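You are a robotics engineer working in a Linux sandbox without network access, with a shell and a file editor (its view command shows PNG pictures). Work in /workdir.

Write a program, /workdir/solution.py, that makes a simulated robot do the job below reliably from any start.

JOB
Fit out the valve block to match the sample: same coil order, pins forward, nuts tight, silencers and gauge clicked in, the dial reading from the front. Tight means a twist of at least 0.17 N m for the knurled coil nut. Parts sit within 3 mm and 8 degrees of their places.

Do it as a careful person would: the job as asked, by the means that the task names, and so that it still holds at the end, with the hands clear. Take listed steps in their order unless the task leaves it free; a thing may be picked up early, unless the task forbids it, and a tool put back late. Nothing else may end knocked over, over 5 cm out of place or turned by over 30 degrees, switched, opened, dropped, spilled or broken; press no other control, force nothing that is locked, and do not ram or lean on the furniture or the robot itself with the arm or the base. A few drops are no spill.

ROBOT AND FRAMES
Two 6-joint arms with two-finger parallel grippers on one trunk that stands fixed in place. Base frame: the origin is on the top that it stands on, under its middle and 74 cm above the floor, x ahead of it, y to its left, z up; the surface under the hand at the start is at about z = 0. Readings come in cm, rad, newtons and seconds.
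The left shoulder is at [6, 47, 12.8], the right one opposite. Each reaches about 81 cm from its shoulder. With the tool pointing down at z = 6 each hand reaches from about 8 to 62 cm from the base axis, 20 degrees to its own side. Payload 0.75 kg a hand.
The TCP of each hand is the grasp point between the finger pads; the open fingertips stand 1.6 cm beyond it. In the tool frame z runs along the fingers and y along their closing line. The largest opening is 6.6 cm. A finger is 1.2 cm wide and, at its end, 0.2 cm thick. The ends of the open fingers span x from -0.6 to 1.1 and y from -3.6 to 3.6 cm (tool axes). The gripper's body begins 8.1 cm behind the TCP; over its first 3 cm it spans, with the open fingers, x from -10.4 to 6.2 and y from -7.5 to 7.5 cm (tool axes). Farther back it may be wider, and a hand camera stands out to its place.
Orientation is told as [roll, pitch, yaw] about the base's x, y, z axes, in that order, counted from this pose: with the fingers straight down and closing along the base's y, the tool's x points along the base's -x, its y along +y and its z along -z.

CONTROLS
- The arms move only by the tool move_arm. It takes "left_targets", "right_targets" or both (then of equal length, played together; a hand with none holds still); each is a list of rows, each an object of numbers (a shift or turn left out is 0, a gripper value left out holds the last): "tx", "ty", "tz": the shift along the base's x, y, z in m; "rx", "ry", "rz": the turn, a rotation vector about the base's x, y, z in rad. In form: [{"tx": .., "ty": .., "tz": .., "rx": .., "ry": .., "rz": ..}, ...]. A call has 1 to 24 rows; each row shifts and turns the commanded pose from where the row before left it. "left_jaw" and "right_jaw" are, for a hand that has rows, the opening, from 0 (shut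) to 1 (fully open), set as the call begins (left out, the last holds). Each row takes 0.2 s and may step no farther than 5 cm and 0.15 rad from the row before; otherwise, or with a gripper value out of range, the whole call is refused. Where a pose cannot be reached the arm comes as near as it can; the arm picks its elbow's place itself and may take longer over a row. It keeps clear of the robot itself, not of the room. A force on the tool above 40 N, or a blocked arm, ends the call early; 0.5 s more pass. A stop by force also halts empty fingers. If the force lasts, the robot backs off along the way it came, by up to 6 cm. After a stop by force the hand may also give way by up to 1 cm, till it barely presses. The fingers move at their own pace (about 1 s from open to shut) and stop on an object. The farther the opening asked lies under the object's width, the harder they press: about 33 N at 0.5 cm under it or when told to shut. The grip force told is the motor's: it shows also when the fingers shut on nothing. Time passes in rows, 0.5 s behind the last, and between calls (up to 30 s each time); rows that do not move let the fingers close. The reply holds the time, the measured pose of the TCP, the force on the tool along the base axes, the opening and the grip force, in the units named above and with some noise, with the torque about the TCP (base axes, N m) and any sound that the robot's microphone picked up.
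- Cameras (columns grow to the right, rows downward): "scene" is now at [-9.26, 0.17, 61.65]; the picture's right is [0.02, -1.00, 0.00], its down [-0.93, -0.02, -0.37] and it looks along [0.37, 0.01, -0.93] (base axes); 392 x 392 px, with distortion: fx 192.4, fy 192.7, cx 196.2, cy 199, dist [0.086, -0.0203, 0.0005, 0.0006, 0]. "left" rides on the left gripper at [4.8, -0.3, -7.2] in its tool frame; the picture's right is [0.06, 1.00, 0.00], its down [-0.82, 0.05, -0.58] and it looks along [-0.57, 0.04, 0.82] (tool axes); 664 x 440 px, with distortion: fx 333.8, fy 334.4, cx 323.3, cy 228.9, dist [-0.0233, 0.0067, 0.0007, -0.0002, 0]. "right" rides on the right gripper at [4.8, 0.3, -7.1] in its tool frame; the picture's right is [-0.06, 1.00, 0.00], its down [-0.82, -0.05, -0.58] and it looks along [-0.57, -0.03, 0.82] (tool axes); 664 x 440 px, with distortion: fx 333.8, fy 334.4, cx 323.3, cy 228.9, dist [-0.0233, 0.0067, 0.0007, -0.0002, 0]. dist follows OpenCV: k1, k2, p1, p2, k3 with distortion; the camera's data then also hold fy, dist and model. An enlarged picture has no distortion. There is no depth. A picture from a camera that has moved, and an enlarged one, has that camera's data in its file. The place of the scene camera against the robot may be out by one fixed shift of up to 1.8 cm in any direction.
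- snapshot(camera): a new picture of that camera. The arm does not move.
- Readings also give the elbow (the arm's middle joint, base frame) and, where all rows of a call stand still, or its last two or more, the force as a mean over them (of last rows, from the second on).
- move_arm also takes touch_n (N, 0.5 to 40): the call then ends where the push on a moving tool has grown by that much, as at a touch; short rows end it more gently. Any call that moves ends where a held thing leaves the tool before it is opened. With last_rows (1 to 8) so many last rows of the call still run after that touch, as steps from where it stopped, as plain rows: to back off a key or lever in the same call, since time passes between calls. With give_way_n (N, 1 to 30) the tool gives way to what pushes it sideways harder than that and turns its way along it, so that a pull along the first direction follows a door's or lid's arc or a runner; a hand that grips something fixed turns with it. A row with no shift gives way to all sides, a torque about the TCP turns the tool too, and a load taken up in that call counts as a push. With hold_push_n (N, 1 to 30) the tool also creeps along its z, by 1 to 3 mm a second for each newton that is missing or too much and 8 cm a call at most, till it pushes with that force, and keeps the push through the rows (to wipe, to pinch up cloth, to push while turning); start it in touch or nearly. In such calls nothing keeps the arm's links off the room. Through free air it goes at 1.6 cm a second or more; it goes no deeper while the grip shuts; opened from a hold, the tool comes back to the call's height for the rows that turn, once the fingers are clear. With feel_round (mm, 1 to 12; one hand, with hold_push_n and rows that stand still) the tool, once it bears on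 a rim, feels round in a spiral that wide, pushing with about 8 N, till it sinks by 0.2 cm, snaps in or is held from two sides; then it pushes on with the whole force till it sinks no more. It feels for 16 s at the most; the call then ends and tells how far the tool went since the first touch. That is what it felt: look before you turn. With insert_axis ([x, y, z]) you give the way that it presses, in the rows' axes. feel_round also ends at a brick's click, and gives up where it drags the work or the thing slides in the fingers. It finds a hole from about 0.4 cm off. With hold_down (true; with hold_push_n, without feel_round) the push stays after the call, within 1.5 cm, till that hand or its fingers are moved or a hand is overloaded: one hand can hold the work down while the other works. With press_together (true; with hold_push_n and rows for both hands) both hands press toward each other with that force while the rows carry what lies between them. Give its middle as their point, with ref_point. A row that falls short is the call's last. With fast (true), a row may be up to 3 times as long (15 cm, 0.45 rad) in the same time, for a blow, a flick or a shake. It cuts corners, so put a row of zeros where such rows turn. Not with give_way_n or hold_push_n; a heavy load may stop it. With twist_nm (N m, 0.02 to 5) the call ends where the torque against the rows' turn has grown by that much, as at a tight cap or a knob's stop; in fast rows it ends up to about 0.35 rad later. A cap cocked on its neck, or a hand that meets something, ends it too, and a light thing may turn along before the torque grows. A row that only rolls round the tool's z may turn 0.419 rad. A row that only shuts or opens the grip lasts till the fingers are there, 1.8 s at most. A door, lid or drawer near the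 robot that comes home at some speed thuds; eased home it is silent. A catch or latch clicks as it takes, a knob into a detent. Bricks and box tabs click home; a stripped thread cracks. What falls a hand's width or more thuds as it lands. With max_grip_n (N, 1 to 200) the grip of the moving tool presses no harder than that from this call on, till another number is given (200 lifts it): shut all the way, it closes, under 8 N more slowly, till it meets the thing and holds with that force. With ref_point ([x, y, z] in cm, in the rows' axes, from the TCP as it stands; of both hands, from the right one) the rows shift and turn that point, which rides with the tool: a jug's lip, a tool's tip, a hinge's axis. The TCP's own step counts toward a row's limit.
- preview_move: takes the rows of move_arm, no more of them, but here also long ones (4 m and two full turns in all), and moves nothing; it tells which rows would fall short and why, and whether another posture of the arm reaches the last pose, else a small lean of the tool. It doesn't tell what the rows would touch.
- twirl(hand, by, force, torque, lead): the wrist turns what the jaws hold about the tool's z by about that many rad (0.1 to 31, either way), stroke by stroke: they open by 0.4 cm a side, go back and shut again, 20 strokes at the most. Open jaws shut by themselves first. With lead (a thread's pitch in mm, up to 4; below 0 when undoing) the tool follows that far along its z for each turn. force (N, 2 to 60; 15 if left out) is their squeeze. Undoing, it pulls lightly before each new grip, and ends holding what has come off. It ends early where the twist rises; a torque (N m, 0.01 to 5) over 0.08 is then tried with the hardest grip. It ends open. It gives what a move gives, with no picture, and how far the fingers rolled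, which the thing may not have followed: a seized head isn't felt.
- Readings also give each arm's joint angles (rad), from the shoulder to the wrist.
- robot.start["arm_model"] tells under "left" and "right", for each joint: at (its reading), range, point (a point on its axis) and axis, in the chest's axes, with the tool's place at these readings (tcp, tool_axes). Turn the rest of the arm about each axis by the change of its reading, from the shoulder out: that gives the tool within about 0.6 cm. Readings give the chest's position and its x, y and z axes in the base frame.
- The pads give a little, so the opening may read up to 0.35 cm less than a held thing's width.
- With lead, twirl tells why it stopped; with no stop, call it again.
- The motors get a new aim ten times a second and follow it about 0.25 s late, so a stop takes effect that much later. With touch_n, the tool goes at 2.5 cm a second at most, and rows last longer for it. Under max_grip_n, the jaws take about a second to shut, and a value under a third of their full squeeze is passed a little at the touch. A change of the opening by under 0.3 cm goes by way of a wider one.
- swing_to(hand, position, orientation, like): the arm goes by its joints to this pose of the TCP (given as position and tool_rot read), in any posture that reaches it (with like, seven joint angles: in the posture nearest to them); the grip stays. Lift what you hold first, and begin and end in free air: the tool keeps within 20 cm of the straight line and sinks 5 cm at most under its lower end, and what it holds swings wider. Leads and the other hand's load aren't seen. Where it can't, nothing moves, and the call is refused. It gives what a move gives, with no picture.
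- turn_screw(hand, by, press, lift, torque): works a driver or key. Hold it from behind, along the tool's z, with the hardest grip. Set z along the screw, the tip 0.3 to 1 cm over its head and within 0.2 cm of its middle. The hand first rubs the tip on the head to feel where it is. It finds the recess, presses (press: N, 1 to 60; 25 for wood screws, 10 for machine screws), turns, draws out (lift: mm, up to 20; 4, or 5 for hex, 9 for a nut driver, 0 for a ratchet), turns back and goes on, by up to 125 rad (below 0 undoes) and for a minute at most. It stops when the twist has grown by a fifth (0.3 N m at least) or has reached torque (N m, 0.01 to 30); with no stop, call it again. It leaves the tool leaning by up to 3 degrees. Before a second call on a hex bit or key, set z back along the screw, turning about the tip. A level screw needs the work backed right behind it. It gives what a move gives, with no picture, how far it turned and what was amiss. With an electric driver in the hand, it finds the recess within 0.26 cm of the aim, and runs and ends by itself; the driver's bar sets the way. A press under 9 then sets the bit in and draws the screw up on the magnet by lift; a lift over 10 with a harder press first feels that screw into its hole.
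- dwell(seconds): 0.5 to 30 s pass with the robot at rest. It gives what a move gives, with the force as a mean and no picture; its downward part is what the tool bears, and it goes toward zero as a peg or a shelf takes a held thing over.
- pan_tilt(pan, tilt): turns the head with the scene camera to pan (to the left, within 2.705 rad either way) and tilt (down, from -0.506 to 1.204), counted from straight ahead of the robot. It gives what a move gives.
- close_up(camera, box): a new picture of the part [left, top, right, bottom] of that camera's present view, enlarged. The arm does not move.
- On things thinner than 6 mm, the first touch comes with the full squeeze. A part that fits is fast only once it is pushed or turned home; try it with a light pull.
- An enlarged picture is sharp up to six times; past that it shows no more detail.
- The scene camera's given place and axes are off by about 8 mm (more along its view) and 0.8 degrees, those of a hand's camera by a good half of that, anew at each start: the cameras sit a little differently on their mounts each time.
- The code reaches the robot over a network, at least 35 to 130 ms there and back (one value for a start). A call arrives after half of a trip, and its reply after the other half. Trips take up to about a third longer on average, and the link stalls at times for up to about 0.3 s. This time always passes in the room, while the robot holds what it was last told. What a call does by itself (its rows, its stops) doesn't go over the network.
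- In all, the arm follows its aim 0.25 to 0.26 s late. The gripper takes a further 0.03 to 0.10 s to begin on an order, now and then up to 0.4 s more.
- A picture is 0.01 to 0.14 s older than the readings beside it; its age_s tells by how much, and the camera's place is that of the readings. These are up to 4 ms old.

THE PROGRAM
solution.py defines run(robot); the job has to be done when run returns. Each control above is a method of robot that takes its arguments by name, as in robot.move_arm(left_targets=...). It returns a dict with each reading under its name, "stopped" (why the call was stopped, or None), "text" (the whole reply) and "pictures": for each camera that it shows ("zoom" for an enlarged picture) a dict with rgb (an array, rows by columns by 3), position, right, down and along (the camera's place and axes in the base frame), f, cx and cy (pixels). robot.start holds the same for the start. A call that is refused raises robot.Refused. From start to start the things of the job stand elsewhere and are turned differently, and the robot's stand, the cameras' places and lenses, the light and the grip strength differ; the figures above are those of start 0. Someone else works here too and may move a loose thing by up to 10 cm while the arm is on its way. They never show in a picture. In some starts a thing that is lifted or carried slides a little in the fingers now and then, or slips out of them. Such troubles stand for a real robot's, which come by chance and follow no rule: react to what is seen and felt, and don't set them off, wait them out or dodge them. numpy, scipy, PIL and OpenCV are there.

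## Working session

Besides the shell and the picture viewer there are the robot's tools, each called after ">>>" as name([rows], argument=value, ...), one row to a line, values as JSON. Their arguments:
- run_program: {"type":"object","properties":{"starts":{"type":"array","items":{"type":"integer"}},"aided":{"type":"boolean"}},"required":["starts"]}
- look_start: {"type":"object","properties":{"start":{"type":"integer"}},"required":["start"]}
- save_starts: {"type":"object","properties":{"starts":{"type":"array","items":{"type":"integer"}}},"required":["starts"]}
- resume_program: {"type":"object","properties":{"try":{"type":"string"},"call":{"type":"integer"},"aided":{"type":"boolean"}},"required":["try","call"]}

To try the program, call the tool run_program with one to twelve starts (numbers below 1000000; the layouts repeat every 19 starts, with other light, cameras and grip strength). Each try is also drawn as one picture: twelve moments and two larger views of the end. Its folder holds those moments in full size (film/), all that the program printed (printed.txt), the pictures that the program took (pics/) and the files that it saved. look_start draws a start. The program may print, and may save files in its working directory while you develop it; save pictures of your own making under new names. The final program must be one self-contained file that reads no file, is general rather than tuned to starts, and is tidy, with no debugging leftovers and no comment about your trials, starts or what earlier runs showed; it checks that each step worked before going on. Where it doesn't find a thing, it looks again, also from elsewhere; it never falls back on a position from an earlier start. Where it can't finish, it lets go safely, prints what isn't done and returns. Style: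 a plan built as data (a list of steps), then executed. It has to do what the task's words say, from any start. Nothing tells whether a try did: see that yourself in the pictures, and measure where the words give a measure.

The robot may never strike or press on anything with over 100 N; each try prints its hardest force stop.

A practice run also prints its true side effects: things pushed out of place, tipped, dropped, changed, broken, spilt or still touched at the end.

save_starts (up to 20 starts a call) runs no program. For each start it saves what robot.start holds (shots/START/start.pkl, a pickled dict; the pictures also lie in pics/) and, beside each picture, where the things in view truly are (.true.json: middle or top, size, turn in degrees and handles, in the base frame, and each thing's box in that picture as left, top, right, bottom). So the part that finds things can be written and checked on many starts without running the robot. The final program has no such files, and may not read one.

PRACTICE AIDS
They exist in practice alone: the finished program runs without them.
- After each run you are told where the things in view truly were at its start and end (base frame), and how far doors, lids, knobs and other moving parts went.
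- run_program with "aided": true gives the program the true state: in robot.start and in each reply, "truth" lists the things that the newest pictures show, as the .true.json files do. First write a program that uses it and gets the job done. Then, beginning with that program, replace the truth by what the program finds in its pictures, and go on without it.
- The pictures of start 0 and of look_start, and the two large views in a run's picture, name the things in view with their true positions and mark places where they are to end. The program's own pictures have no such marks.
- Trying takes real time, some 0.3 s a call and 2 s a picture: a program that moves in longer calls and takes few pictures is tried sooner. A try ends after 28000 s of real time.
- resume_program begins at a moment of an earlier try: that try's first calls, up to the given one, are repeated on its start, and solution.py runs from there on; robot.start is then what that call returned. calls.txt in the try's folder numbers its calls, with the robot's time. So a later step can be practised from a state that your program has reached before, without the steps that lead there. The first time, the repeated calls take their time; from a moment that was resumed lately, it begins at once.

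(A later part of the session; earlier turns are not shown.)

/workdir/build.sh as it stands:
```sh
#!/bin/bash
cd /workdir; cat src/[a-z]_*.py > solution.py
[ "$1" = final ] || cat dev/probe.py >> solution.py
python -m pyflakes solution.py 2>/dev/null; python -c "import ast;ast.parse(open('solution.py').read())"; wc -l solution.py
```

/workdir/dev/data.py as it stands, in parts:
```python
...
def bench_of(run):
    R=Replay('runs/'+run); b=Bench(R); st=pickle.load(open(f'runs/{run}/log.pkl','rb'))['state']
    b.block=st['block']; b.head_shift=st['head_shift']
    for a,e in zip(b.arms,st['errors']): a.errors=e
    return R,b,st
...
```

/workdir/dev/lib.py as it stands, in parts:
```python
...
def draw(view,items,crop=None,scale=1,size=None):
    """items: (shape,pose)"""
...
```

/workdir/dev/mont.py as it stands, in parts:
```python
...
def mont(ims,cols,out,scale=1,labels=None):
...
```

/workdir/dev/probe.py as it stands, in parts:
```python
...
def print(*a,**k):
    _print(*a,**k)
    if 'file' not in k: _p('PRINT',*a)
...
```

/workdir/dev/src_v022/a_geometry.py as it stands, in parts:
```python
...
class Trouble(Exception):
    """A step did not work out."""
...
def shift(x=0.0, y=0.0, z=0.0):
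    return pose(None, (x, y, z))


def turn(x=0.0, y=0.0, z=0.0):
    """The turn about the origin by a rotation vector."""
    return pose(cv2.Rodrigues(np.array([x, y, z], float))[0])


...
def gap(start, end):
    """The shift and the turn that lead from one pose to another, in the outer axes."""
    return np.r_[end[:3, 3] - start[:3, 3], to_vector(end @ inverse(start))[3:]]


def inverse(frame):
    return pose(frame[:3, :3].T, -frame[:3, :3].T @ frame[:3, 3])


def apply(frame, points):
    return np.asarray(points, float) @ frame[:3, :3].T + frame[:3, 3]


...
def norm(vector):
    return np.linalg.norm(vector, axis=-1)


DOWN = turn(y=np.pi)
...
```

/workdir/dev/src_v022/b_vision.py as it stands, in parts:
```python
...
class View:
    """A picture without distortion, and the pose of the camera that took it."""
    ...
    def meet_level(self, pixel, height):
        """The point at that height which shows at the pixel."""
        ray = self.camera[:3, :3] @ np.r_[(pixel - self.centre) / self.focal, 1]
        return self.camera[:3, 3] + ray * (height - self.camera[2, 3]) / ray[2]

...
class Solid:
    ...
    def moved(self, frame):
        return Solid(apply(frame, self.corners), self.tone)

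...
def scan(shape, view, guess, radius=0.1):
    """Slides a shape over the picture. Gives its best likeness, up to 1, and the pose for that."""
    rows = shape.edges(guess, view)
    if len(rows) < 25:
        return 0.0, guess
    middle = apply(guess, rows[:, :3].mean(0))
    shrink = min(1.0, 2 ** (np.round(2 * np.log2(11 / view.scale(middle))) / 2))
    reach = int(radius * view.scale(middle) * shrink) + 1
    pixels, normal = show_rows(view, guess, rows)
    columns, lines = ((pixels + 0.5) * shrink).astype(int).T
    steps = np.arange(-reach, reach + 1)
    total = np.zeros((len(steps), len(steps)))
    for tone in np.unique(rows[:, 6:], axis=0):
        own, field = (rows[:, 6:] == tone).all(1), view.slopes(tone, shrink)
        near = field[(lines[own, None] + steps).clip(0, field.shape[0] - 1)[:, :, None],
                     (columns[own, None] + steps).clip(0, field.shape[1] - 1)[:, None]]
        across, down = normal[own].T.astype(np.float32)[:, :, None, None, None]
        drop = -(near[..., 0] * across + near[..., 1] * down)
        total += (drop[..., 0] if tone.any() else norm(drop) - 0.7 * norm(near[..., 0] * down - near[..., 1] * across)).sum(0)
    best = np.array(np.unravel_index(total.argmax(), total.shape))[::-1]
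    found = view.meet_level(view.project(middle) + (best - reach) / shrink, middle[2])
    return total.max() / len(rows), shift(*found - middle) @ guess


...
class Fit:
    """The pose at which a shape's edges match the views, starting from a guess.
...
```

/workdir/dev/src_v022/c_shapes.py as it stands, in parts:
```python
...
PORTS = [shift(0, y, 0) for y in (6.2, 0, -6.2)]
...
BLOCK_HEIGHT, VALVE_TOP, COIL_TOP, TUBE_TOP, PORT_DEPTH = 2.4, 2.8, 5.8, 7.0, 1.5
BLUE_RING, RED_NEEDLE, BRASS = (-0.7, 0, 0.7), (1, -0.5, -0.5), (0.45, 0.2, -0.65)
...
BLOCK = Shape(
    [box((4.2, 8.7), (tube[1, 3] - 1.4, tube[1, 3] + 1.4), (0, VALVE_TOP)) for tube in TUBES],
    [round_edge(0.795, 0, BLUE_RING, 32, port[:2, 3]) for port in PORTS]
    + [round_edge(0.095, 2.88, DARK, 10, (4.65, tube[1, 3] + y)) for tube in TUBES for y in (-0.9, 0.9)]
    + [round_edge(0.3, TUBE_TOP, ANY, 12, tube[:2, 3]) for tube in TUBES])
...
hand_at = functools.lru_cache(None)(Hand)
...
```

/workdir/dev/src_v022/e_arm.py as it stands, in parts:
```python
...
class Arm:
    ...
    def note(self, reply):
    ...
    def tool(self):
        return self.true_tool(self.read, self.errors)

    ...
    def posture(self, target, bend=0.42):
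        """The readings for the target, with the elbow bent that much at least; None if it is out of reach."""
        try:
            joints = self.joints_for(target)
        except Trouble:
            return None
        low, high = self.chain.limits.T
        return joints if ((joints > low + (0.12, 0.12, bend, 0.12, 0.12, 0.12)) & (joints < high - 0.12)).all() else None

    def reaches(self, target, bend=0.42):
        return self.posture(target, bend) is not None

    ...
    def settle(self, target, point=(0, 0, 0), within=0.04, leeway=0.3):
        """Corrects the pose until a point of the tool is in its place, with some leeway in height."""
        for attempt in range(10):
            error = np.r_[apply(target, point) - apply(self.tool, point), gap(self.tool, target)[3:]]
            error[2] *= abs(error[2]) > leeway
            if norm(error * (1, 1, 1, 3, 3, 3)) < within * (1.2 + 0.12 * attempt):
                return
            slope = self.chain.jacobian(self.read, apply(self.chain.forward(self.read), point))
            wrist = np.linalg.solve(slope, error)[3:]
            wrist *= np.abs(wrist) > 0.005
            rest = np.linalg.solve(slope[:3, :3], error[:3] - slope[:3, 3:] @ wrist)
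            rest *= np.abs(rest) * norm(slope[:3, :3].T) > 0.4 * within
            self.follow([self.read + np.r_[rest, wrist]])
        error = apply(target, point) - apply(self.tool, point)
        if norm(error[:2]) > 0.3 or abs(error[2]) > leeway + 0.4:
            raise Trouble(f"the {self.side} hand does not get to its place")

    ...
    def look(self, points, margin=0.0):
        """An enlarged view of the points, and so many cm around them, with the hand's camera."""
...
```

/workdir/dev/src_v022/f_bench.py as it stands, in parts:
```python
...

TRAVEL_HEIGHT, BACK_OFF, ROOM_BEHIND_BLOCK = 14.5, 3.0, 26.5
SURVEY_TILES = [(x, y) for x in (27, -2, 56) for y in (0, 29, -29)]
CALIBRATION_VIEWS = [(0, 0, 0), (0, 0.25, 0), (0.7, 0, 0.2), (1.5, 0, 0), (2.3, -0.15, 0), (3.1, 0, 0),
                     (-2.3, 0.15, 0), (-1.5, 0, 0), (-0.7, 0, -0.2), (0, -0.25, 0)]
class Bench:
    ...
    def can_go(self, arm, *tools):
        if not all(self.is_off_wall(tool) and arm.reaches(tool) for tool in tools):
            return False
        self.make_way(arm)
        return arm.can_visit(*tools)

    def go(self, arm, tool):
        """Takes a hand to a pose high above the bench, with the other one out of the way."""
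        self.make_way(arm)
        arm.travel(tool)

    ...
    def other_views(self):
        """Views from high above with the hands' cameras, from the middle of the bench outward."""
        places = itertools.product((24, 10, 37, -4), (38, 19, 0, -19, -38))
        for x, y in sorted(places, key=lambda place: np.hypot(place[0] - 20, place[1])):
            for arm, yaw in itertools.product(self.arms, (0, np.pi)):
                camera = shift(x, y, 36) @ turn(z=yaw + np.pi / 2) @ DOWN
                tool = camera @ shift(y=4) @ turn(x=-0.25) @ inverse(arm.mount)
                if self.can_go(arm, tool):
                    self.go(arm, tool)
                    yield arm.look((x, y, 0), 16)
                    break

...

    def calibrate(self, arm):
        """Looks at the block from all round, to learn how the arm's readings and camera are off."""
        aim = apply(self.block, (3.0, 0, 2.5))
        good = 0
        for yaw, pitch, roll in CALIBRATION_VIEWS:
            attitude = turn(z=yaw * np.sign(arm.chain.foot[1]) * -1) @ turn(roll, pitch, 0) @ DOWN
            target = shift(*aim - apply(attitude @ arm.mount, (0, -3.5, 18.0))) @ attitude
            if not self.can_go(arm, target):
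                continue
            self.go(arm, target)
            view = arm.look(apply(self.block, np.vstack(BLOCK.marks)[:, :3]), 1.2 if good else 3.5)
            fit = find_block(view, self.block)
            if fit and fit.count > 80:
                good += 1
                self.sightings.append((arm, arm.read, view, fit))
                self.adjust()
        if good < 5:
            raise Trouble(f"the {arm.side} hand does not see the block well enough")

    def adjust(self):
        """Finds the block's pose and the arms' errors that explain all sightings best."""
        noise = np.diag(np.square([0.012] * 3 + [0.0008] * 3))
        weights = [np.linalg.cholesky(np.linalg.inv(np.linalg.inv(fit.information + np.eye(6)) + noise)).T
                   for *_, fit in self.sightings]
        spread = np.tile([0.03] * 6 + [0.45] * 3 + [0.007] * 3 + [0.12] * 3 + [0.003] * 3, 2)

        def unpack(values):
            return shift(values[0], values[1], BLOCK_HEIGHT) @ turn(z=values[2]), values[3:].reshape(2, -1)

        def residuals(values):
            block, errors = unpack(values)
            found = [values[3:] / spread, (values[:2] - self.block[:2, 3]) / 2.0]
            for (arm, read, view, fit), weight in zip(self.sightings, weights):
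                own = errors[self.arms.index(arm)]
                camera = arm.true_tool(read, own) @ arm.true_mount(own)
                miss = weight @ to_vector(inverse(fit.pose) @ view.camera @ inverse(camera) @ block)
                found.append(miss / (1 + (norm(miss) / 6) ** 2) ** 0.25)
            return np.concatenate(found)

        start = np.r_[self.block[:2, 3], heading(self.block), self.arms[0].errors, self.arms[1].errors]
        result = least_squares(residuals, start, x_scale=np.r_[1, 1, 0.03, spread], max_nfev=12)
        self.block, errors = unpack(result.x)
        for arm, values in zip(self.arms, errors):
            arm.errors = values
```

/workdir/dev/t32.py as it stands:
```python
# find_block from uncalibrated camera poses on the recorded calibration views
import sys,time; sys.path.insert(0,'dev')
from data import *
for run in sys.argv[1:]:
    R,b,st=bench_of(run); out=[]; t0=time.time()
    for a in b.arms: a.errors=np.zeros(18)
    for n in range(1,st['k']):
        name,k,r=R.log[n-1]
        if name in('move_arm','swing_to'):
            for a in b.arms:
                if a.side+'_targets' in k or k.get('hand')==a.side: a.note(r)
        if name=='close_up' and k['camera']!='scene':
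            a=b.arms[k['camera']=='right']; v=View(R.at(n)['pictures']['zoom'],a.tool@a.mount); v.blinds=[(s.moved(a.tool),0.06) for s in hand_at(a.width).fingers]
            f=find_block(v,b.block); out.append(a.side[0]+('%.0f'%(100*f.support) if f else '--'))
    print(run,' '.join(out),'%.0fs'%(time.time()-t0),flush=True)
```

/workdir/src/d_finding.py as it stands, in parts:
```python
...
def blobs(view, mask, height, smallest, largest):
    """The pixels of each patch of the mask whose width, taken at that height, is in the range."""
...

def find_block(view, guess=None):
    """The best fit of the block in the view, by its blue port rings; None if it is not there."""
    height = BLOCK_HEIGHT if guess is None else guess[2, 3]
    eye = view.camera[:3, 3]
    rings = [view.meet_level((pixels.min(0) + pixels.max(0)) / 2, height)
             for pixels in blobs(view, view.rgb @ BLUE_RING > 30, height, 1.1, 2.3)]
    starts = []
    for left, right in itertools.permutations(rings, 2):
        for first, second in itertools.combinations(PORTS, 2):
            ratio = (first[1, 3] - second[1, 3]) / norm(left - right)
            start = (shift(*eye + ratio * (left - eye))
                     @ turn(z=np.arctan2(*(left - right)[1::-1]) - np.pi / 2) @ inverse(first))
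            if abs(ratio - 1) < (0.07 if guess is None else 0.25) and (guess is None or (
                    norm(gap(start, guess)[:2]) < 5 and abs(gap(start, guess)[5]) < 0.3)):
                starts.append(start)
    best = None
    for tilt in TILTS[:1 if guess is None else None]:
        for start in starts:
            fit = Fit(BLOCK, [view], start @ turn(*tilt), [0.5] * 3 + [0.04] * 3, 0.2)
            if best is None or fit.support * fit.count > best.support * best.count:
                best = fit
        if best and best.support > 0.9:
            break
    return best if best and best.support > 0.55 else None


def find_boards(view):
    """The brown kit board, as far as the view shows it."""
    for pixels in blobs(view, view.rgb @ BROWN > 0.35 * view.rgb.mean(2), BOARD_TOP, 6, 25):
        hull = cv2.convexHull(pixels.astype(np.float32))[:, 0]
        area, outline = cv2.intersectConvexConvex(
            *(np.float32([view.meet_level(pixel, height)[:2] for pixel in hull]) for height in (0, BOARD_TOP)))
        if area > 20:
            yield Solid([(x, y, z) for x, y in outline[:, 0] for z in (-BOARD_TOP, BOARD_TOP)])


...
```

```bash
cd /workdir; cat > dev/t33.py <<'E'
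import sys,time; sys.path.insert(0,'dev')
from data import *
run=sys.argv[1]
R,b,st=bench_of(run); ims=[];lab=[]; rec=[]
for a in b.arms: a.errors=np.zeros(18)
for n in range(1,st['k']):
    name,k,r=R.log[n-1]
    if name in('move_arm','swing_to'):
        for a in b.arms:
            if a.side+'_targets' in k or k.get('hand')==a.side: a.note(r)
    if name=='close_up' and k['camera']=='right':
        a=b.arms[1]; v=View(R.at(n)['pictures']['zoom'],a.tool@a.mount); v.blinds=[(s.moved(a.tool),0.06) for s in hand_at(a.width).fingers]
        f=find_block(v,b.block); print(n,a.read.round(2),k['box'],f.support,f.count,(gap(b.block,f.pose)*[1,1,1,57,57,57]).round(1))
        ims.append(draw(v,[(BLOCK,f.pose)])); lab.append('%d %.2f'%(n,f.support)); rec.append((v,b.block))
pickle.dump(rec,open('/tmp/rec.pkl','wb'))
mont(ims,2,'v/a.png',1.0,lab)
E
python dev/t33.py 022_start28
```

```text
44 [1.24 0.58 1.04 0.17 1.43 0.53] [0, 0, 567, 376] 0.7151515151515152 165 [ 0.7 -1.1 -1.3  0.   2.   4. ]
47 [ 1.27  0.67  0.88  0.04  1.61 -0.26] [60, 0, 548, 323] 0.6842105263157895 171 [ 0.5 -1.7 -1.3  0.3  2.6  2.9]
51 [ 1.15  0.63  0.98  0.19  1.51 -1.18] [160, 29, 546, 285] 0.9427083333333334 192 [ 0.7 -2.3 -0.5 -2.9  2.   4. ]
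55 [ 1.21  0.89  0.48  0.06  1.81 -1.92] [172, 64, 511, 289] 0.7965116279069767 172 [ 1.5 -2.6 -0.4 -3.2  1.7  3.8]
59 [ 1.28  0.66  0.9  -0.06  1.46 -2.71] [123, 4, 545, 284] 0.9732620320855615 187 [ 2.2 -2.2 -0.7 -3.5  1.3  3.2]
64 [ 1.45  0.79  0.71 -0.24  1.66  1.42] [92, 1, 515, 282] 0.8791208791208791 182 [ 1.7 -1.2 -0.7 -3.4  1.1  2.7]
```

View /workdir/v/a.png

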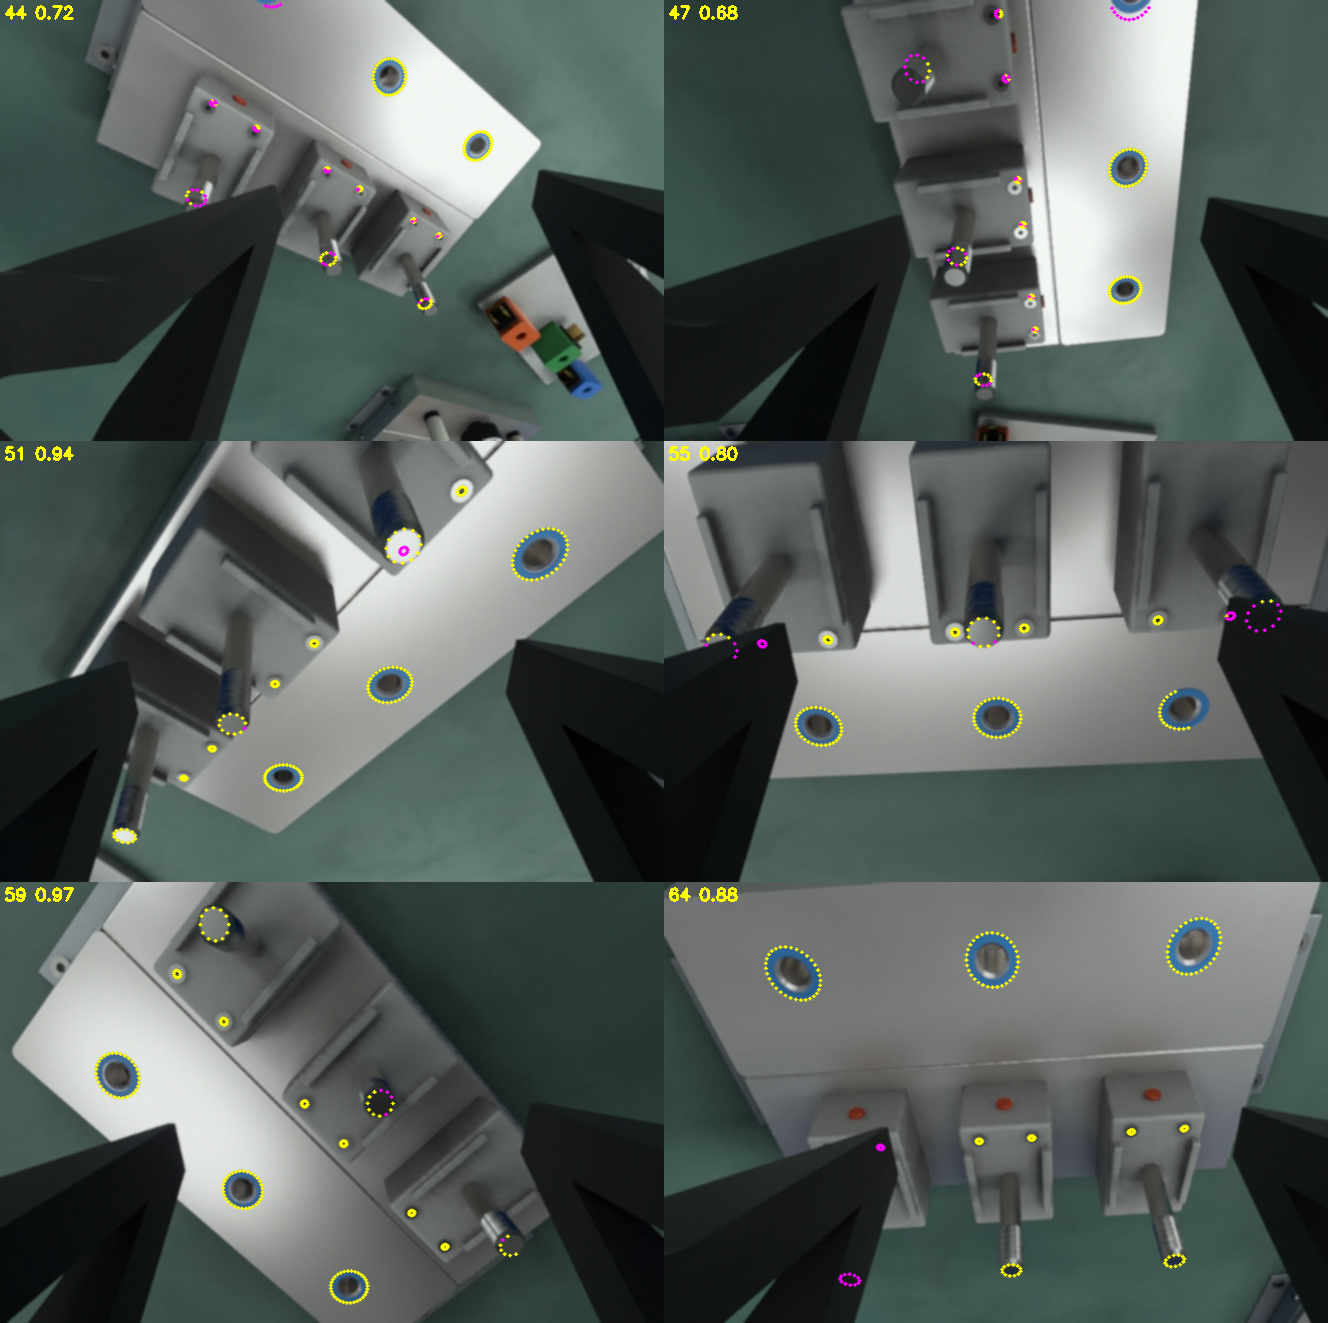

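```bash
cd /workdir; python - <<'E'
from dev.sub import *
s=open(D).read()
a=s.index('def find_block'); b=s.index('def find_boards')
new='''def blocks_through(eye, rings, tilt):
    """The poses of the block, so tilted, at which two of its ports lie on the rays to two rings."""
    frame = shift(*eye) @ turn(*tilt)
    rays = [ray / -ray[2] for ray in apply(inverse(frame), rings)]
    for left, right in itertools.permutations(rays, 2):
        for first, second in itertools.combinations(PORTS, 2):
            depth = (first[1, 3] - second[1, 3]) / norm(left - right)
            yaw = np.arctan2(*(left - right)[1::-1]) - np.pi / 2
            yield frame @ shift(*depth * left) @ turn(z=yaw) @ inverse(first)


def find_block(view, guess=None):
    """The best fit of the block in the view, by its blue port rings; None if it is not there."""
    eye = view.camera[:3, 3]
    rings = [view.meet_level((pixels.min(0) + pixels.max(0)) / 2, BLOCK_HEIGHT)
             for pixels in blobs(view, view.rgb @ BLUE_RING > 30, BLOCK_HEIGHT, 1.1, 2.3)]

    def is_likely(start):
        if guess is None:
            return abs(start[2, 3] - BLOCK_HEIGHT) < 0.07 * eye[2]
        return norm(gap(start, guess)[:3]) < 6 and abs(gap(start, guess)[5]) < 0.3

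    best = None
    for tilt in TILTS[:1 if guess is None else None] if rings else ():
        for start in filter(is_likely, blocks_through(eye, rings, tilt)):
            fit = Fit(BLOCK, [view], start, [0.5] * 3 + [0.04] * 3, 0.2)
            if best is None or fit.support * fit.count > best.support * best.count:
                best = fit
        if best and best.support > 0.9:
            break
    return best if best and best.support > 0.55 else None


'''
open(D,'w').write(s[:a]+new+s[b:])
E
python dev/t33.py 022_start28; (python dev/t32.py 022_start{19,20,21,22,23,24} > /tmp/o1 &  python dev/t32.py 022_start{25,26,27,28,34,35} > /tmp/o2; wait); cat /tmp/o1 /tmp/o2
```

```text
44 [1.24 0.58 1.04 0.17 1.43 0.53] [0, 0, 567, 376] 0.987012987012987 154 [ 0.7 -1.2 -0.6 -2.8  1.6  3.9]
47 [ 1.27  0.67  0.88  0.04  1.61 -0.26] [60, 0, 548, 323] 0.9704142011834319 169 [ 0.6 -1.9 -0.6 -3.2  1.7  3.6]
51 [ 1.15  0.63  0.98  0.19  1.51 -1.18] [160, 29, 546, 285] 0.9427083333333334 192 [ 0.7 -2.3 -0.5 -2.9  2.   4. ]
55 [ 1.21  0.89  0.48  0.06  1.81 -1.92] [172, 64, 511, 289] 0.7965116279069767 172 [ 1.5 -2.6 -0.4 -3.2  1.7  3.8]
59 [ 1.28  0.66  0.9  -0.06  1.46 -2.71] [123, 4, 545, 284] 0.9732620320855615 187 [ 2.2 -2.2 -0.7 -3.5  1.3  3.2]
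64 [ 1.45  0.79  0.71 -0.24  1.66  1.42] [92, 1, 515, 282] 0.8791208791208791 182 [ 1.7 -1.2 -0.7 -3.4  1.1  2.7]
022_start19 l96 l97 l99 l98 l94 l97 l100 l99 l98 l98 r99 r99 r100 r99 r100 r99 r97 r97 r98 r100 2s
022_start20 l97 l91 l99 l99 l99 l98 l100 l94 l98 l96 r99 r99 r100 r99 r100 r99 r100 r98 r99 4s
022_start21 l99 l100 l97 l98 l98 l98 l99 l96 l100 r97 r97 r97 r100 r99 r100 2s
022_start22 l98 l89 l94 l96 l96 l91 l100 l99 l99 l90 r99 r99 r99 r100 r97 r96 r97 r93 6s
022_start23 l98 l100 l99 l100 l89 l97 l99 l100 l98 l98 r97 r100 r99 r98 r91 r98 r98 5s
022_start24 l99 l99 l96 l99 l97 l97 l96 l99 l97 l99 r99 r100 r98 r100 r97 r100 1s
022_start25 l93 l97 l89 l98 l99 l98 l98 l100 l98 l99 r96 r95 r100 r98 r100 r99 r99 r96 r99 6s
022_start26 l88 l91 l97 l89 l92 l95 l99 l99 l91 l86 r99 r99 r100 r98 r100 r99 r97 r98 r99 10s
022_start27 l95 l91 l95 l97 l99 l90 l100 l100 l95 l97 r99 r100 r100 r100 r100 r99 r97 r90 r100 2s
022_start28 l94 l95 l95 l99 l99 l96 l99 l99 l94 l97 r99 r97 r94 r80 r97 r88 9s
022_start34 l99 l99 l97 l99 l97 l99 l95 l100 r98 r99 r100 r99 r100 r97 r96 r98 r100 r95 3s
022_start35 l97 l98 l100 l100 l99 l99 l97 l100 l100 l96 r93 r84 r96 r96 r99 r94 r87 r97 r76 5s
```

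```bash
cd /workdir; python - <<'E'
from dev.sub import *
s=open(F).read()
a=s.index('    def calibrate'); b=s.index('    def adjust')
new='''    def viewpoint(self, arm, yaw, pitch, roll):
        """A pose so turned that looks at the block, leaning outward if the arm needs that; else None."""
        aim = apply(self.block, (3.0, 0, 2.5))
        outward = np.r_[aim[:2] - arm.chain.foot, 0]
        for lean in (0, 0.2, 0.4):
            attitude = (turn(*lean * np.cross(outward, (0, 0, 1)) / norm(outward))
                        @ turn(z=-yaw * np.sign(arm.chain.foot[1])) @ turn(roll, pitch, 0) @ DOWN)
            tool = shift(*aim - apply(attitude @ arm.mount, (0, -3.5, 18.0))) @ attitude
            if tool[2, 3] > LOWEST_VIEWPOINT and self.can_go(arm, tool):
                return tool
        return None

    def calibrate(self, arm):
        """Looks at the block from all round, to learn how the arm's readings and camera are off."""
        used = []
        for attempt, angles in itertools.product(range(2), CALIBRATION_VIEWS):
            tool = None if angles in used or (attempt and len(used) > 7) else self.viewpoint(arm, *angles)
            if tool is None:
                continue
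            self.go(arm, tool)
            view = arm.look(apply(self.block, np.vstack(BLOCK.marks)[:, :3]), 1.2 if len(used) > 1 else 3.5)
            fit = find_block(view, self.block)
            if fit and fit.count > 80 and fit.support > 0.82:
                used.append(angles)
                self.sightings.append((arm, arm.read, view, fit))
                self.adjust()
        if len(used) < 5:
            raise Trouble(f"the {arm.side} hand does not see the block well enough")

'''
open(F,'w').write(s[:a]+new+s[b:])
sub(F,'TRAVEL_HEIGHT, BACK_OFF, ROOM_BEHIND_BLOCK = 14.5, 3.0, 26.5','TRAVEL_HEIGHT, LOWEST_VIEWPOINT, BACK_OFF, ROOM_BEHIND_BLOCK = 14.5, 12.5, 3.0, 26.5')
E
cat > dev/t34.py <<'E'
import sys; sys.path.insert(0,'dev')
from data import *
import lib
lib.LOWEST_VIEWPOINT=0
for run in sys.argv[1:]:
    R,b,st=bench_of(run); b.can_go=lambda arm,t: arm.reaches(t)
    for a in b.arms:
        out=[]
        for ang in CALIBRATION_VIEWS:
            t=b.viewpoint(a,*ang)
            if t is None: out.append('   ----  '); continue
            low=apply(t,hand_at(6.6).points)[:,2].min()
            out.append('%4.1f/%4.1f'%(t[2,3],low))
        print(run,a.side[0],' '.join(out))
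E
python dev/t34.py 022_start{19,21,24,28,34,35}
```

```text
022_start19 l 14.1/12.5 14.5/12.9 13.9/11.6 14.1/12.5 13.6/11.9 14.1/12.5 14.4/12.8 14.1/12.5 14.0/11.7 13.2/11.4
022_start19 r 14.7/13.1 15.1/13.5 14.6/12.3 14.7/13.1 14.2/12.5 14.7/13.1 15.0/13.4 14.7/13.1 14.5/12.2 13.8/12.0
022_start21 l 14.8/13.2 15.2/13.6 14.6/12.3 14.8/13.2 14.2/12.5 14.8/13.2 14.9/13.1 14.8/13.2 14.6/12.4 13.7/12.0
022_start21 r 14.0/12.4 14.2/12.0 13.8/11.5 14.0/12.4 13.4/11.7 14.0/12.4 14.3/12.7 14.3/12.4 14.1/12.5 12.9/11.2
022_start24 l 14.3/12.7 14.6/13.0 14.1/11.8 14.3/12.7 13.8/12.1 14.3/12.7 14.6/12.9 14.3/12.7 14.1/11.8 13.3/11.6
022_start24 r 14.9/13.3 15.1/12.8 14.7/12.4 14.9/13.3 14.3/12.6 14.9/12.7 15.2/13.6 15.2/13.2 15.0/13.4 13.9/12.1
022_start28 l 13.9/12.3 14.3/12.7 13.7/11.4 13.9/12.3 13.5/11.8 13.9/12.3 14.2/12.6 13.9/12.3 13.8/11.6 13.1/11.3
022_start28 r 13.5/11.9 13.9/11.7 13.5/11.2 13.5/11.9 13.0/11.3 13.5/11.9 13.9/12.3 14.0/12.1 13.9/11.8 12.5/10.8
022_start34 l 14.6/13.0 14.8/12.6 14.3/12.1 14.6/13.0 14.1/12.4 14.6/12.3 14.9/13.3 14.9/13.0 14.5/12.2 13.6/11.8
022_start34 r 14.9/13.3 15.3/13.7 14.7/12.4 14.9/13.3 14.3/12.6 14.9/13.3 15.2/13.6 14.9/13.3 15.0/13.4 13.8/12.1
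022_start35 l 14.8/13.2 15.3/13.7 14.6/12.3 14.8/13.2 14.3/12.6 14.8/13.2 15.2/13.6 14.8/13.2 14.7/12.4 13.8/12.0
022_start35 r 14.0/12.4 14.3/12.7 13.7/11.4 14.0/12.4 13.5/11.8 14.0/12.4 14.2/12.6    ----   14.2/12.5 13.1/11.3
```

```bash
cd /workdir; python - <<'E'
from dev.sub import *
sub(F,'TRAVEL_HEIGHT, LOWEST_VIEWPOINT, BACK_OFF, ROOM_BEHIND_BLOCK = 14.5, 12.5, 3.0, 26.5','TRAVEL_HEIGHT, BACK_OFF, ROOM_BEHIND_BLOCK = 14.5, 3.0, 26.5')
sub(F,'if tool[2, 3] > LOWEST_VIEWPOINT and self.can_go','if self.can_go')
E
awk 'length>120{print FILENAME": "FNR": "length}' src/*.py; cat dev/tr.sh; grep -n "PRINT" runs/022_*/trace.txt | grep -v "Done\|calls" | cut -c1-170
```

```text
src/b_vision.py: 176: 126
src/e_arm.py: 110: 121
#!/bin/bash
# tr.sh RUN 'from pattern' 'to pattern' : compact trace
awk "/$2/{f=1} f&&/$3/{exit} f" runs/$1/trace.txt | grep -v -E "sight \(|  score|roll |survey|inspect \(|TEXT.*heard" | sed -E 's/; the commanded pose.*//; s/\(the readings.*//; s/  +/ /g' | cut -c1-${4:-170}
runs/022_start28/trace.txt:103:276 PRINT middle nut tight: the nut is no longer where it was
runs/022_start28/trace.txt:221:576 PRINT left silencer in: the silencer does not go into its place
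runs/022_start28/trace.txt:246:649 PRINT left silencer in: neither hand can take the silencer to its place
runs/022_start28/trace.txt:271:715 PRINT left silencer in: the silencer has not clicked in
runs/022_start28/trace.txt:333:854 PRINT right silencer in: the silencer does not go into its place
runs/022_start28/trace.txt:361:942 PRINT right silencer in: neither hand can take the silencer to its place
runs/022_start28/trace.txt:378:989 PRINT right silencer in: neither hand can take the silencer to its place
runs/022_start28/trace.txt:421:1084 PRINT right silencer in: the silencer does not go into its place
runs/022_start28/trace.txt:469:1204 PRINT right silencer in: the silencer does not go into its place
runs/022_start28/trace.txt:491:1271 PRINT right silencer in: neither hand can take the silencer to its place
runs/022_start28/trace.txt:543:1385 PRINT Not done: right silencer in
runs/022_start35/trace.txt:151:448 PRINT right nut tight: the right hand does not get to its place
runs/022_start35/trace.txt:166:489 PRINT right nut tight: the nut is no longer where it was
```

```bash
cd /workdir; sed -n 138,185p runs/022_start35/trace.txt | cut -c1-200; cat dev/calls.py
```

```text
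416 perform (right nut tight) cpu 64
420     identify nut 1 False 0.79 [ 16.4 -28.38 0.78 0.36 -1.09 -0. ] up [0.02 0.01 1. ]
420   survey gau87(10,26) nut73(16,-28) sil62(29,16) sil60(28,20) sil50(18,3) sil49(9,2 L) coi49(31,15)
420   inspect (nut, [ 16.48 -28.28 0.5 0. 0. 0. ]) -> [ 16.4 -28.38 0.78 0.36 -1.09 -0. ]
421   next_move ([ 16.4 -28.38 0.78 0.36 -1.09 -0. ]) -> (right, w2.35, [-0. -0. 1.9 0. -0. 67.5], [ 11.12 8.08 8.2 0. 0. -67.48], 0)
425   sight (nut, [ 16.4 -28.38 0.78 0.36 -1.09 -0. ]) -> [ 16.31 -28.46 0.91 -0.77 -0.4 -0.02]
425       score 0.80
427   sight (nut, [ 16.31 -28.46 0.91 -0.77 -0.4 -0.02]) -> [ 16.32 -28.44 0.86 -0.6 -0.38 -0.02]
427       score 0.76
429   sight (nut, [ 16.32 -28.44 0.86 -0.6 -0.38 -0.02]) -> [ 16.32 -28.43 0.84 -0.39 0.05 -0.02]
429       score 0.78
437     load nut like 0.71 swung 0.74 held [ -0.09 0. -2.06 -0.15 -0.19 -67.68] change [-0.07 -0. 0.01 0.34 -0.26 -0. ]
437     aim [ 0. 0.04 0.01 -0.01 -0.03 0.03]
448 PRINT right nut tight: the right hand does not get to its place
448 recover () cpu 68
452     load nut like 0.63 swung 0.67 held [ -0.08 -0. -2.07 -0.42 -0.4 -67.68] change [-0.02 -0. 0.01 0.32 -0.03 0. ]
452     aim [0. 0. 0. 0. 0. 0.]
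454       push to z 2.81 off [ 0.02 -0.02 0.08] F [0.8 0.7 9.1] w 2.28
463     identify nut 1 False 0.39 [ 10.4 8.1 7.4 0.21 0.01 -179.99] up [-0. -0. 1.]
467     identify nut 2 True 0.41 [ 10.66 5.82 9.85 -69.01 67.09 71.41] up [-1. -0. 0.03]
467   inspect (nut, [ 11.12 8.08 8.7 -0. -0. -179.99]) -> None
477   survey gau87(10,26) nut82(16,-29) nut63(77,27 L) sil62(29,16) sil60(28,20) nut53(9,11 L) coi50(31,15) nut44(8,-5 L) nut42(76,-42 L) nut40(72,25 L)
483     identify nut 2 True 0.79 [ 16.32 -28.42 0.91 0.39 0.42 0.04] up [-0.01 0.01 1. ]
483   survey gau87(10,26) nut76(16,-28) nut63(77,27 L) sil62(29,16) sil60(28,20) nut53(9,11 L) coi50(31,15) nut44(8,-5 L) nut42(76,-42 L) nut40(72,25 L)
483   inspect (nut, [ 16.36 -28.56 0.5 0. 0. 0. ]) -> [ 16.32 -28.42 0.91 0.39 0.42 0.04]
484   next_move ([ 16.32 -28.42 0.91 0.39 0.42 0.04]) -> (right, w2.35, [ -0. 0. 1.9 -0. -0. -22.5], [ 11.12 8.08 8.2 0. 0. 112.54], 0)
489   sight (nut, [ 16.32 -28.42 0.91 0.39 0.42 0.04]) -> None
489       score 0.20
489 PRINT right nut tight: the nut is no longer where it was
489 recover () cpu 98
503   survey gau87(10,26) nut80(16,-20) nut63(77,27 L) sil62(29,16) sil60(28,20) nut52(9,11 L) coi49(31,15) nut43(76,-42 L)
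509     identify nut 2 True 0.82 [ 15.89 -20.36 0.89 0.07 0.22 -0.13] up [-0. 0. 1.]
509   survey gau87(10,26) nut75(16,-20) nut63(77,27 L) sil62(29,16) sil60(28,20) nut52(9,11 L) coi49(31,15) nut43(76,-42 L)
509   inspect (nut, [ 15.89 -20.49 0.5 0. 0. 0. ]) -> [ 15.89 -20.36 0.89 0.07 0.22 -0.13]
510   next_move ([ 15.89 -20.36 0.89 0.07 0.22 -0.13]) -> (right, w2.35, [-0. -0. 1.9 0. -0. 67.5], [11.12 8.08 8.2 0. 0. 90.03], 0)
514   sight (nut, [ 15.89 -20.36 0.89 0.07 0.22 -0.13]) -> [ 15.89 -20.4 0.88 -0.11 -0.05 -0.13]
514       score 0.78
516   sight (nut, [ 15.89 -20.4 0.88 -0.11 -0.05 -0.13]) -> [ 15.89 -20.4 0.82 -0.13 -0.48 -0.13]
516       score 0.78
518   sight (nut, [ 15.89 -20.4 0.82 -0.13 -0.48 -0.13]) -> [ 15.88 -20.43 0.88 -0.49 -0.03 -0.14]
518       score 0.81
527     load nut like 0.61 swung 0.64 held [ 0.09 0.01 -1.76 -0.07 0.37 -67.51] change [-0.04 0.01 0.02 -0.16 0.23 0. ]
527     aim [ 0. 0.02 0.02 -0.02 0.05 -0.02]
539       push to z 10.38 off [ 0. -0.02 0.34] F [ 0.9 1.5 11.6] w 2.28
543   sight (nut, [ 11.12 8.08 8.61 -0. -0. -179.99]) -> [ 11.15 8.07 9.01 0.68 -0.51 -179.98]
543       score 0.76
543     confirm 0.76 [ 0.03 -0.01 0.81 -0.32 -0.43 0. ]
550   free_roll () -> (-2.80, 2.80)
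import sys,pickle; sys.path.insert(0,'dev')
from lib import *
d=pickle.load(open(f'runs/{sys.argv[1]}/log.pkl','rb')); np.set_printoptions(precision=2,suppress=True,linewidth=220)
for a,b in zip(sys.argv[2::2],sys.argv[3::2]):
  for n in range(int(a),int(b)+1):
    name,k,r=d['log'][n-1]
    side='left' if 'left_targets' in k or k.get('hand')=='left' else 'right'
    if side+'_position' not in r: print(n,name); continue
    rows=np.array([list(w.values()) for w in k.get(side+'_targets',[{}])]); s=rows.sum(0)*[100,100,100,1,1,1] if rows.size else ''
    print(n,name[:4],side[0],len(rows),s,{q:round(v,2) for q,v in k.items() if 'jaw' in q or 'grip' in q} or '','|',r[side+'_position'],np.array(r[side+'_tool_rot']),'q',np.array(r[side+'_joint angles'])[[2,3,4,5,6]],'F',r[side+'_wrist_force'],r[side+'_wrist_torque'][2],r[side+'_gripper_width'])
```

```bash
cd /workdir; python dev/calls.py 022_start35 435 449 526 540 | cut -c1-230
```

```text
435 move r 18 [-5.59 36.36  0.24  0.01  0.06 -1.17]  | [10.8, 8.44, 14.59] [ 0.02  0.   -0.04] q [0.   0.59 0.   1.72 1.53] F [-0.6, -14.1, -4.3] 0.05 2.28
436 move r 3 [ 0.36 -0.12 -1.74 -0.02 -0.    0.  ]  | [11.04, 8.65, 13.37] [ 0.01  0.   -0.04] q [0.   0.62 0.   1.7  1.52] F [0.7, 3.0, 2.9] 0.01 2.28
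437 close_up
438 move r 5 [ 0.   -0.    0.04  0.04  0.   -0.01]  | [11.15, 8.48, 11.62] [ 0.02  0.01 -0.05] q [0.   0.73 0.01 1.61 1.53] F [2.0, 14.0, 1.2] -0.03 2.28
439 move r 3 [ 0.07  0.17 -0.7  -0.02  0.   -0.  ]  | [11.21, 8.5, 12.21] [ 0.03  0.01 -0.05] q [0.   0.71 0.01 1.62 1.53] F [-2.4, -14.4, -3.2] 0.01 2.28
440 move r 3 [ 0.02  0.09  0.09  0.   -0.   -0.  ]  | [11.25, 8.69, 12.39] [ 0.03  0.01 -0.05] q [0.   0.69 0.01 1.64 1.53] F [-1.2, -14.2, -3.1] 0.01 2.28
441 move r 3 [-0.03 -0.26  0.74  0.01 -0.   -0.  ]  | [11.21, 8.69, 12.08] [ 0.02  0.01 -0.06] q [0.   0.7  0.01 1.63 1.53] F [2.2, 13.9, 2.5] 0.02 2.28
442 move r 3 [ 0.04  0.01  0.19  0.01 -0.    0.01]  | [11.35, 8.58, 11.86] [ 0.02  0.01 -0.06] q [0.   0.72 0.01 1.61 1.53] F [1.4, 17.7, 2.5] -0.02 2.28
443 move r 3 [-0.14  0.36 -1.13 -0.01  0.    0.  ]  | [11.41, 8.77, 11.89] [ 0.04  0.01 -0.05] q [0.   0.72 0.01 1.6  1.52] F [-1.7, -9.1, -3.0] 0.03 2.28
444 move r 3 [-0.13 -0.18 -0.04 -0.01  0.    0.  ]  | [11.39, 8.59, 11.69] [ 0.03  0.01 -0.05] q [0.   0.73 0.01 1.61 1.52] F [-0.6, 2.5, 0.1] 0.05 2.28
445 move r 3 [-0.09  0.    0.31  0.   -0.    0.  ]  | [11.27, 8.46, 11.91] [ 0.02  0.01 -0.05] q [0.   0.72 0.01 1.62 1.52] F [-0.7, -6.5, -1.5] -0.02 2.28
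446 move r 3 [ 0.01  0.4  -0.02  0.02 -0.    0.  ]  | [11.3, 8.93, 12.29] [ 0.04  0.01 -0.05] q [0.   0.7  0.01 1.61 1.52] F [-1.3, -15.4, -3.4] 0.0 2.28
447 move r 3 [-0.06 -0.85  1.2  -0.01  0.   -0.  ]  | [11.16, 8.33, 12.17] [ 0.01  0.01 -0.05] q [0.   0.71 0.01 1.64 1.52] F [-0.2, 7.8, -0.8] 0.01 2.28
448 move r 3 [ 0.37  0.69 -1.04  0.01 -0.   -0.01]  | [11.25, 8.9, 12.49] [ 0.04  0.01 -0.05] q [0.   0.69 0.01 1.62 1.52] F [0.8, 2.4, 1.3] 0.0 2.28
449 move r 4 [-0.01 -0.12  2.36 -0.    0.   -0.  ]  | [11.34, 8.71, 14.91] [ 0.04  0.01 -0.05] q [0.   0.59 0.01 1.71 1.52] F [-1.5, -15.6, -4.4] -0.03 2.28
526 move r 3 [ 0.17 -0.15  0.15  0.02 -0.   -0.  ]  | [11.05, 8.56, 13.12] [-0.01 -0.01  2.69] q [ 0.    0.65  0.01  1.67 -1.22] F [0.7, 17.5, 2.8] -0.04 2.28
527 close_up
528 move r 5 [ 0.14  0.06 -1.52  0.01  0.    0.  ]  | [11.02, 8.62, 11.65] [-0.02 -0.02  2.69] q [ 0.    0.73  0.01  1.6  -1.22] F [1.3, 18.2, 2.3] 0.01 2.28
529 move r 3 [ 0.1  -0.08 -0.03 -0.   -0.    0.  ]  | [11.11, 8.45, 11.65] [-0.02 -0.02  2.7 ] q [ 0.    0.74  0.01  1.6  -1.23] F [-1.0, -3.9, -4.0] -0.06 2.28
530 move r 3 [ 0.11  0.28 -1.36 -0.02  0.   -0.  ]  | [11.15, 8.66, 11.54] [-0.02 -0.02  2.7 ] q [ 0.    0.73  0.01  1.6  -1.23] F [-0.5, -14.0, -2.4] -0.01 2.28
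531 move r 3 [ 0.03 -0.28  1.25  0.02 -0.   -0.  ]  | [11.14, 8.59, 11.55] [-0.02 -0.02  2.7 ] q [ 0.    0.73  0.01  1.6  -1.23] F [1.4, 10.9, -0.1] -0.02 2.28
532 move r 3 [ 0.07  0.    0.    0.   -0.   -0.  ]  | [11.27, 8.51, 11.56] [-0.02 -0.01  2.7 ] q [ 0.    0.73  0.01  1.6  -1.23] F [1.0, 18.0, 1.4] 0.01 2.28
533 move r 3 [-0.47  0.    0.    0.    0.   -0.01]  | [11.21, 8.47, 11.54] [-0.02 -0.02  2.69] q [ 0.    0.74  0.01  1.6  -1.22] F [1.6, 17.1, 2.0] 0.01 2.28
534 move r 3 [ 0.47  0.19 -1.3  -0.02  0.    0.  ]  | [11.29, 8.48, 11.47] [-0.02 -0.02  2.69] q [ 0.    0.74  0.01  1.59 -1.22] F [-1.6, -9.9, -2.2] 0.0 2.28
535 move r 3 [-0.43  0.07 -0.03  0.   -0.    0.01]  | [11.06, 8.57, 11.45] [-0.02 -0.02  2.7 ] q [ 0.    0.74  0.01  1.59 -1.22] F [0.0, -7.4, -1.7] 0.0 2.28
536 move r 3 [ 0.4  -0.04  0.   -0.   -0.   -0.01]  | [11.1, 8.55, 11.47] [-0.02 -0.02  2.7 ] q [ 0.    0.74  0.01  1.59 -1.22] F [-0.4, -11.0, -2.4] 0.01 2.28
537 move r 3 [ 0.09  0.02  0.01  0.   -0.   -0.  ]  | [11.46, 8.62, 11.42] [-0.02 -0.02  2.69] q [ 0.    0.74  0.01  1.59 -1.23] F [-0.6, -1.1, 0.8] 0.0 2.28
538 move r 3 [-0.42 -0.33  1.19  0.01 -0.    0.01]  | [11.37, 8.37, 11.31] [-0.02 -0.02  2.69] q [ 0.    0.76  0.01  1.59 -1.22] F [2.5, 17.2, 1.9] 0.0 2.28
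539 move r 5 [ 0.02  0.24 -2.49 -0.02 -0.   -0.01]  | [11.24, 8.54, 10.81] [-0.02 -0.01  2.7 ] q [ 0.    0.76  0.    1.57 -1.22] F [0.9, 1.5, 11.6] 0.03 2.28
540 move r 5 [0. 0. 0. 0. 0. 0.] {'right_jaw': 0.58, 'max_grip_n': 200} | [11.25, 8.73, 10.55] [-0.03 -0.01  2.7 ] q [ 0.    0.77  0.    1.56 -1.22] F [0.0, 1.6, 3.4] 0.02 3.87
```

```bash
cd /workdir; python - <<'E'
from dev.sub import *
sub(B,'''        total += (drop[..., 0] if tone.any() else norm(drop) - 0.7 * norm(near[..., 0] * down - near[..., 1] * across)).sum(0)
''','''        askew = near[..., 0] * down - near[..., 1] * across
        total += (drop[..., 0] if tone.any() else norm(drop) - 0.7 * norm(askew)).sum(0)
''')
sub(E,'''        low, high = self.chain.limits.T
        return joints if ((joints > low + (0.12, 0.12, bend, 0.12, 0.12, 0.12)) & (joints < high - 0.12)).all() else None
''','''        low, high = self.chain.limits.T
        within = (joints > low + (0.12, 0.12, bend, 0.12, 0.12, 0.12)) & (joints < high - 0.12)
        return joints if within.all() else None
''')
sub(E,'for attempt in range(10):\n            error','for attempt in range(16):\n            error')
sub(E,'< within * (1.2 + 0.12 * attempt):','< 1.2 * within * 1.09 ** attempt:')
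E
./build.sh; awk 'length>120{print FILENAME": "FNR": "length}' src/*.py
```

```text
1788 solution.py
```

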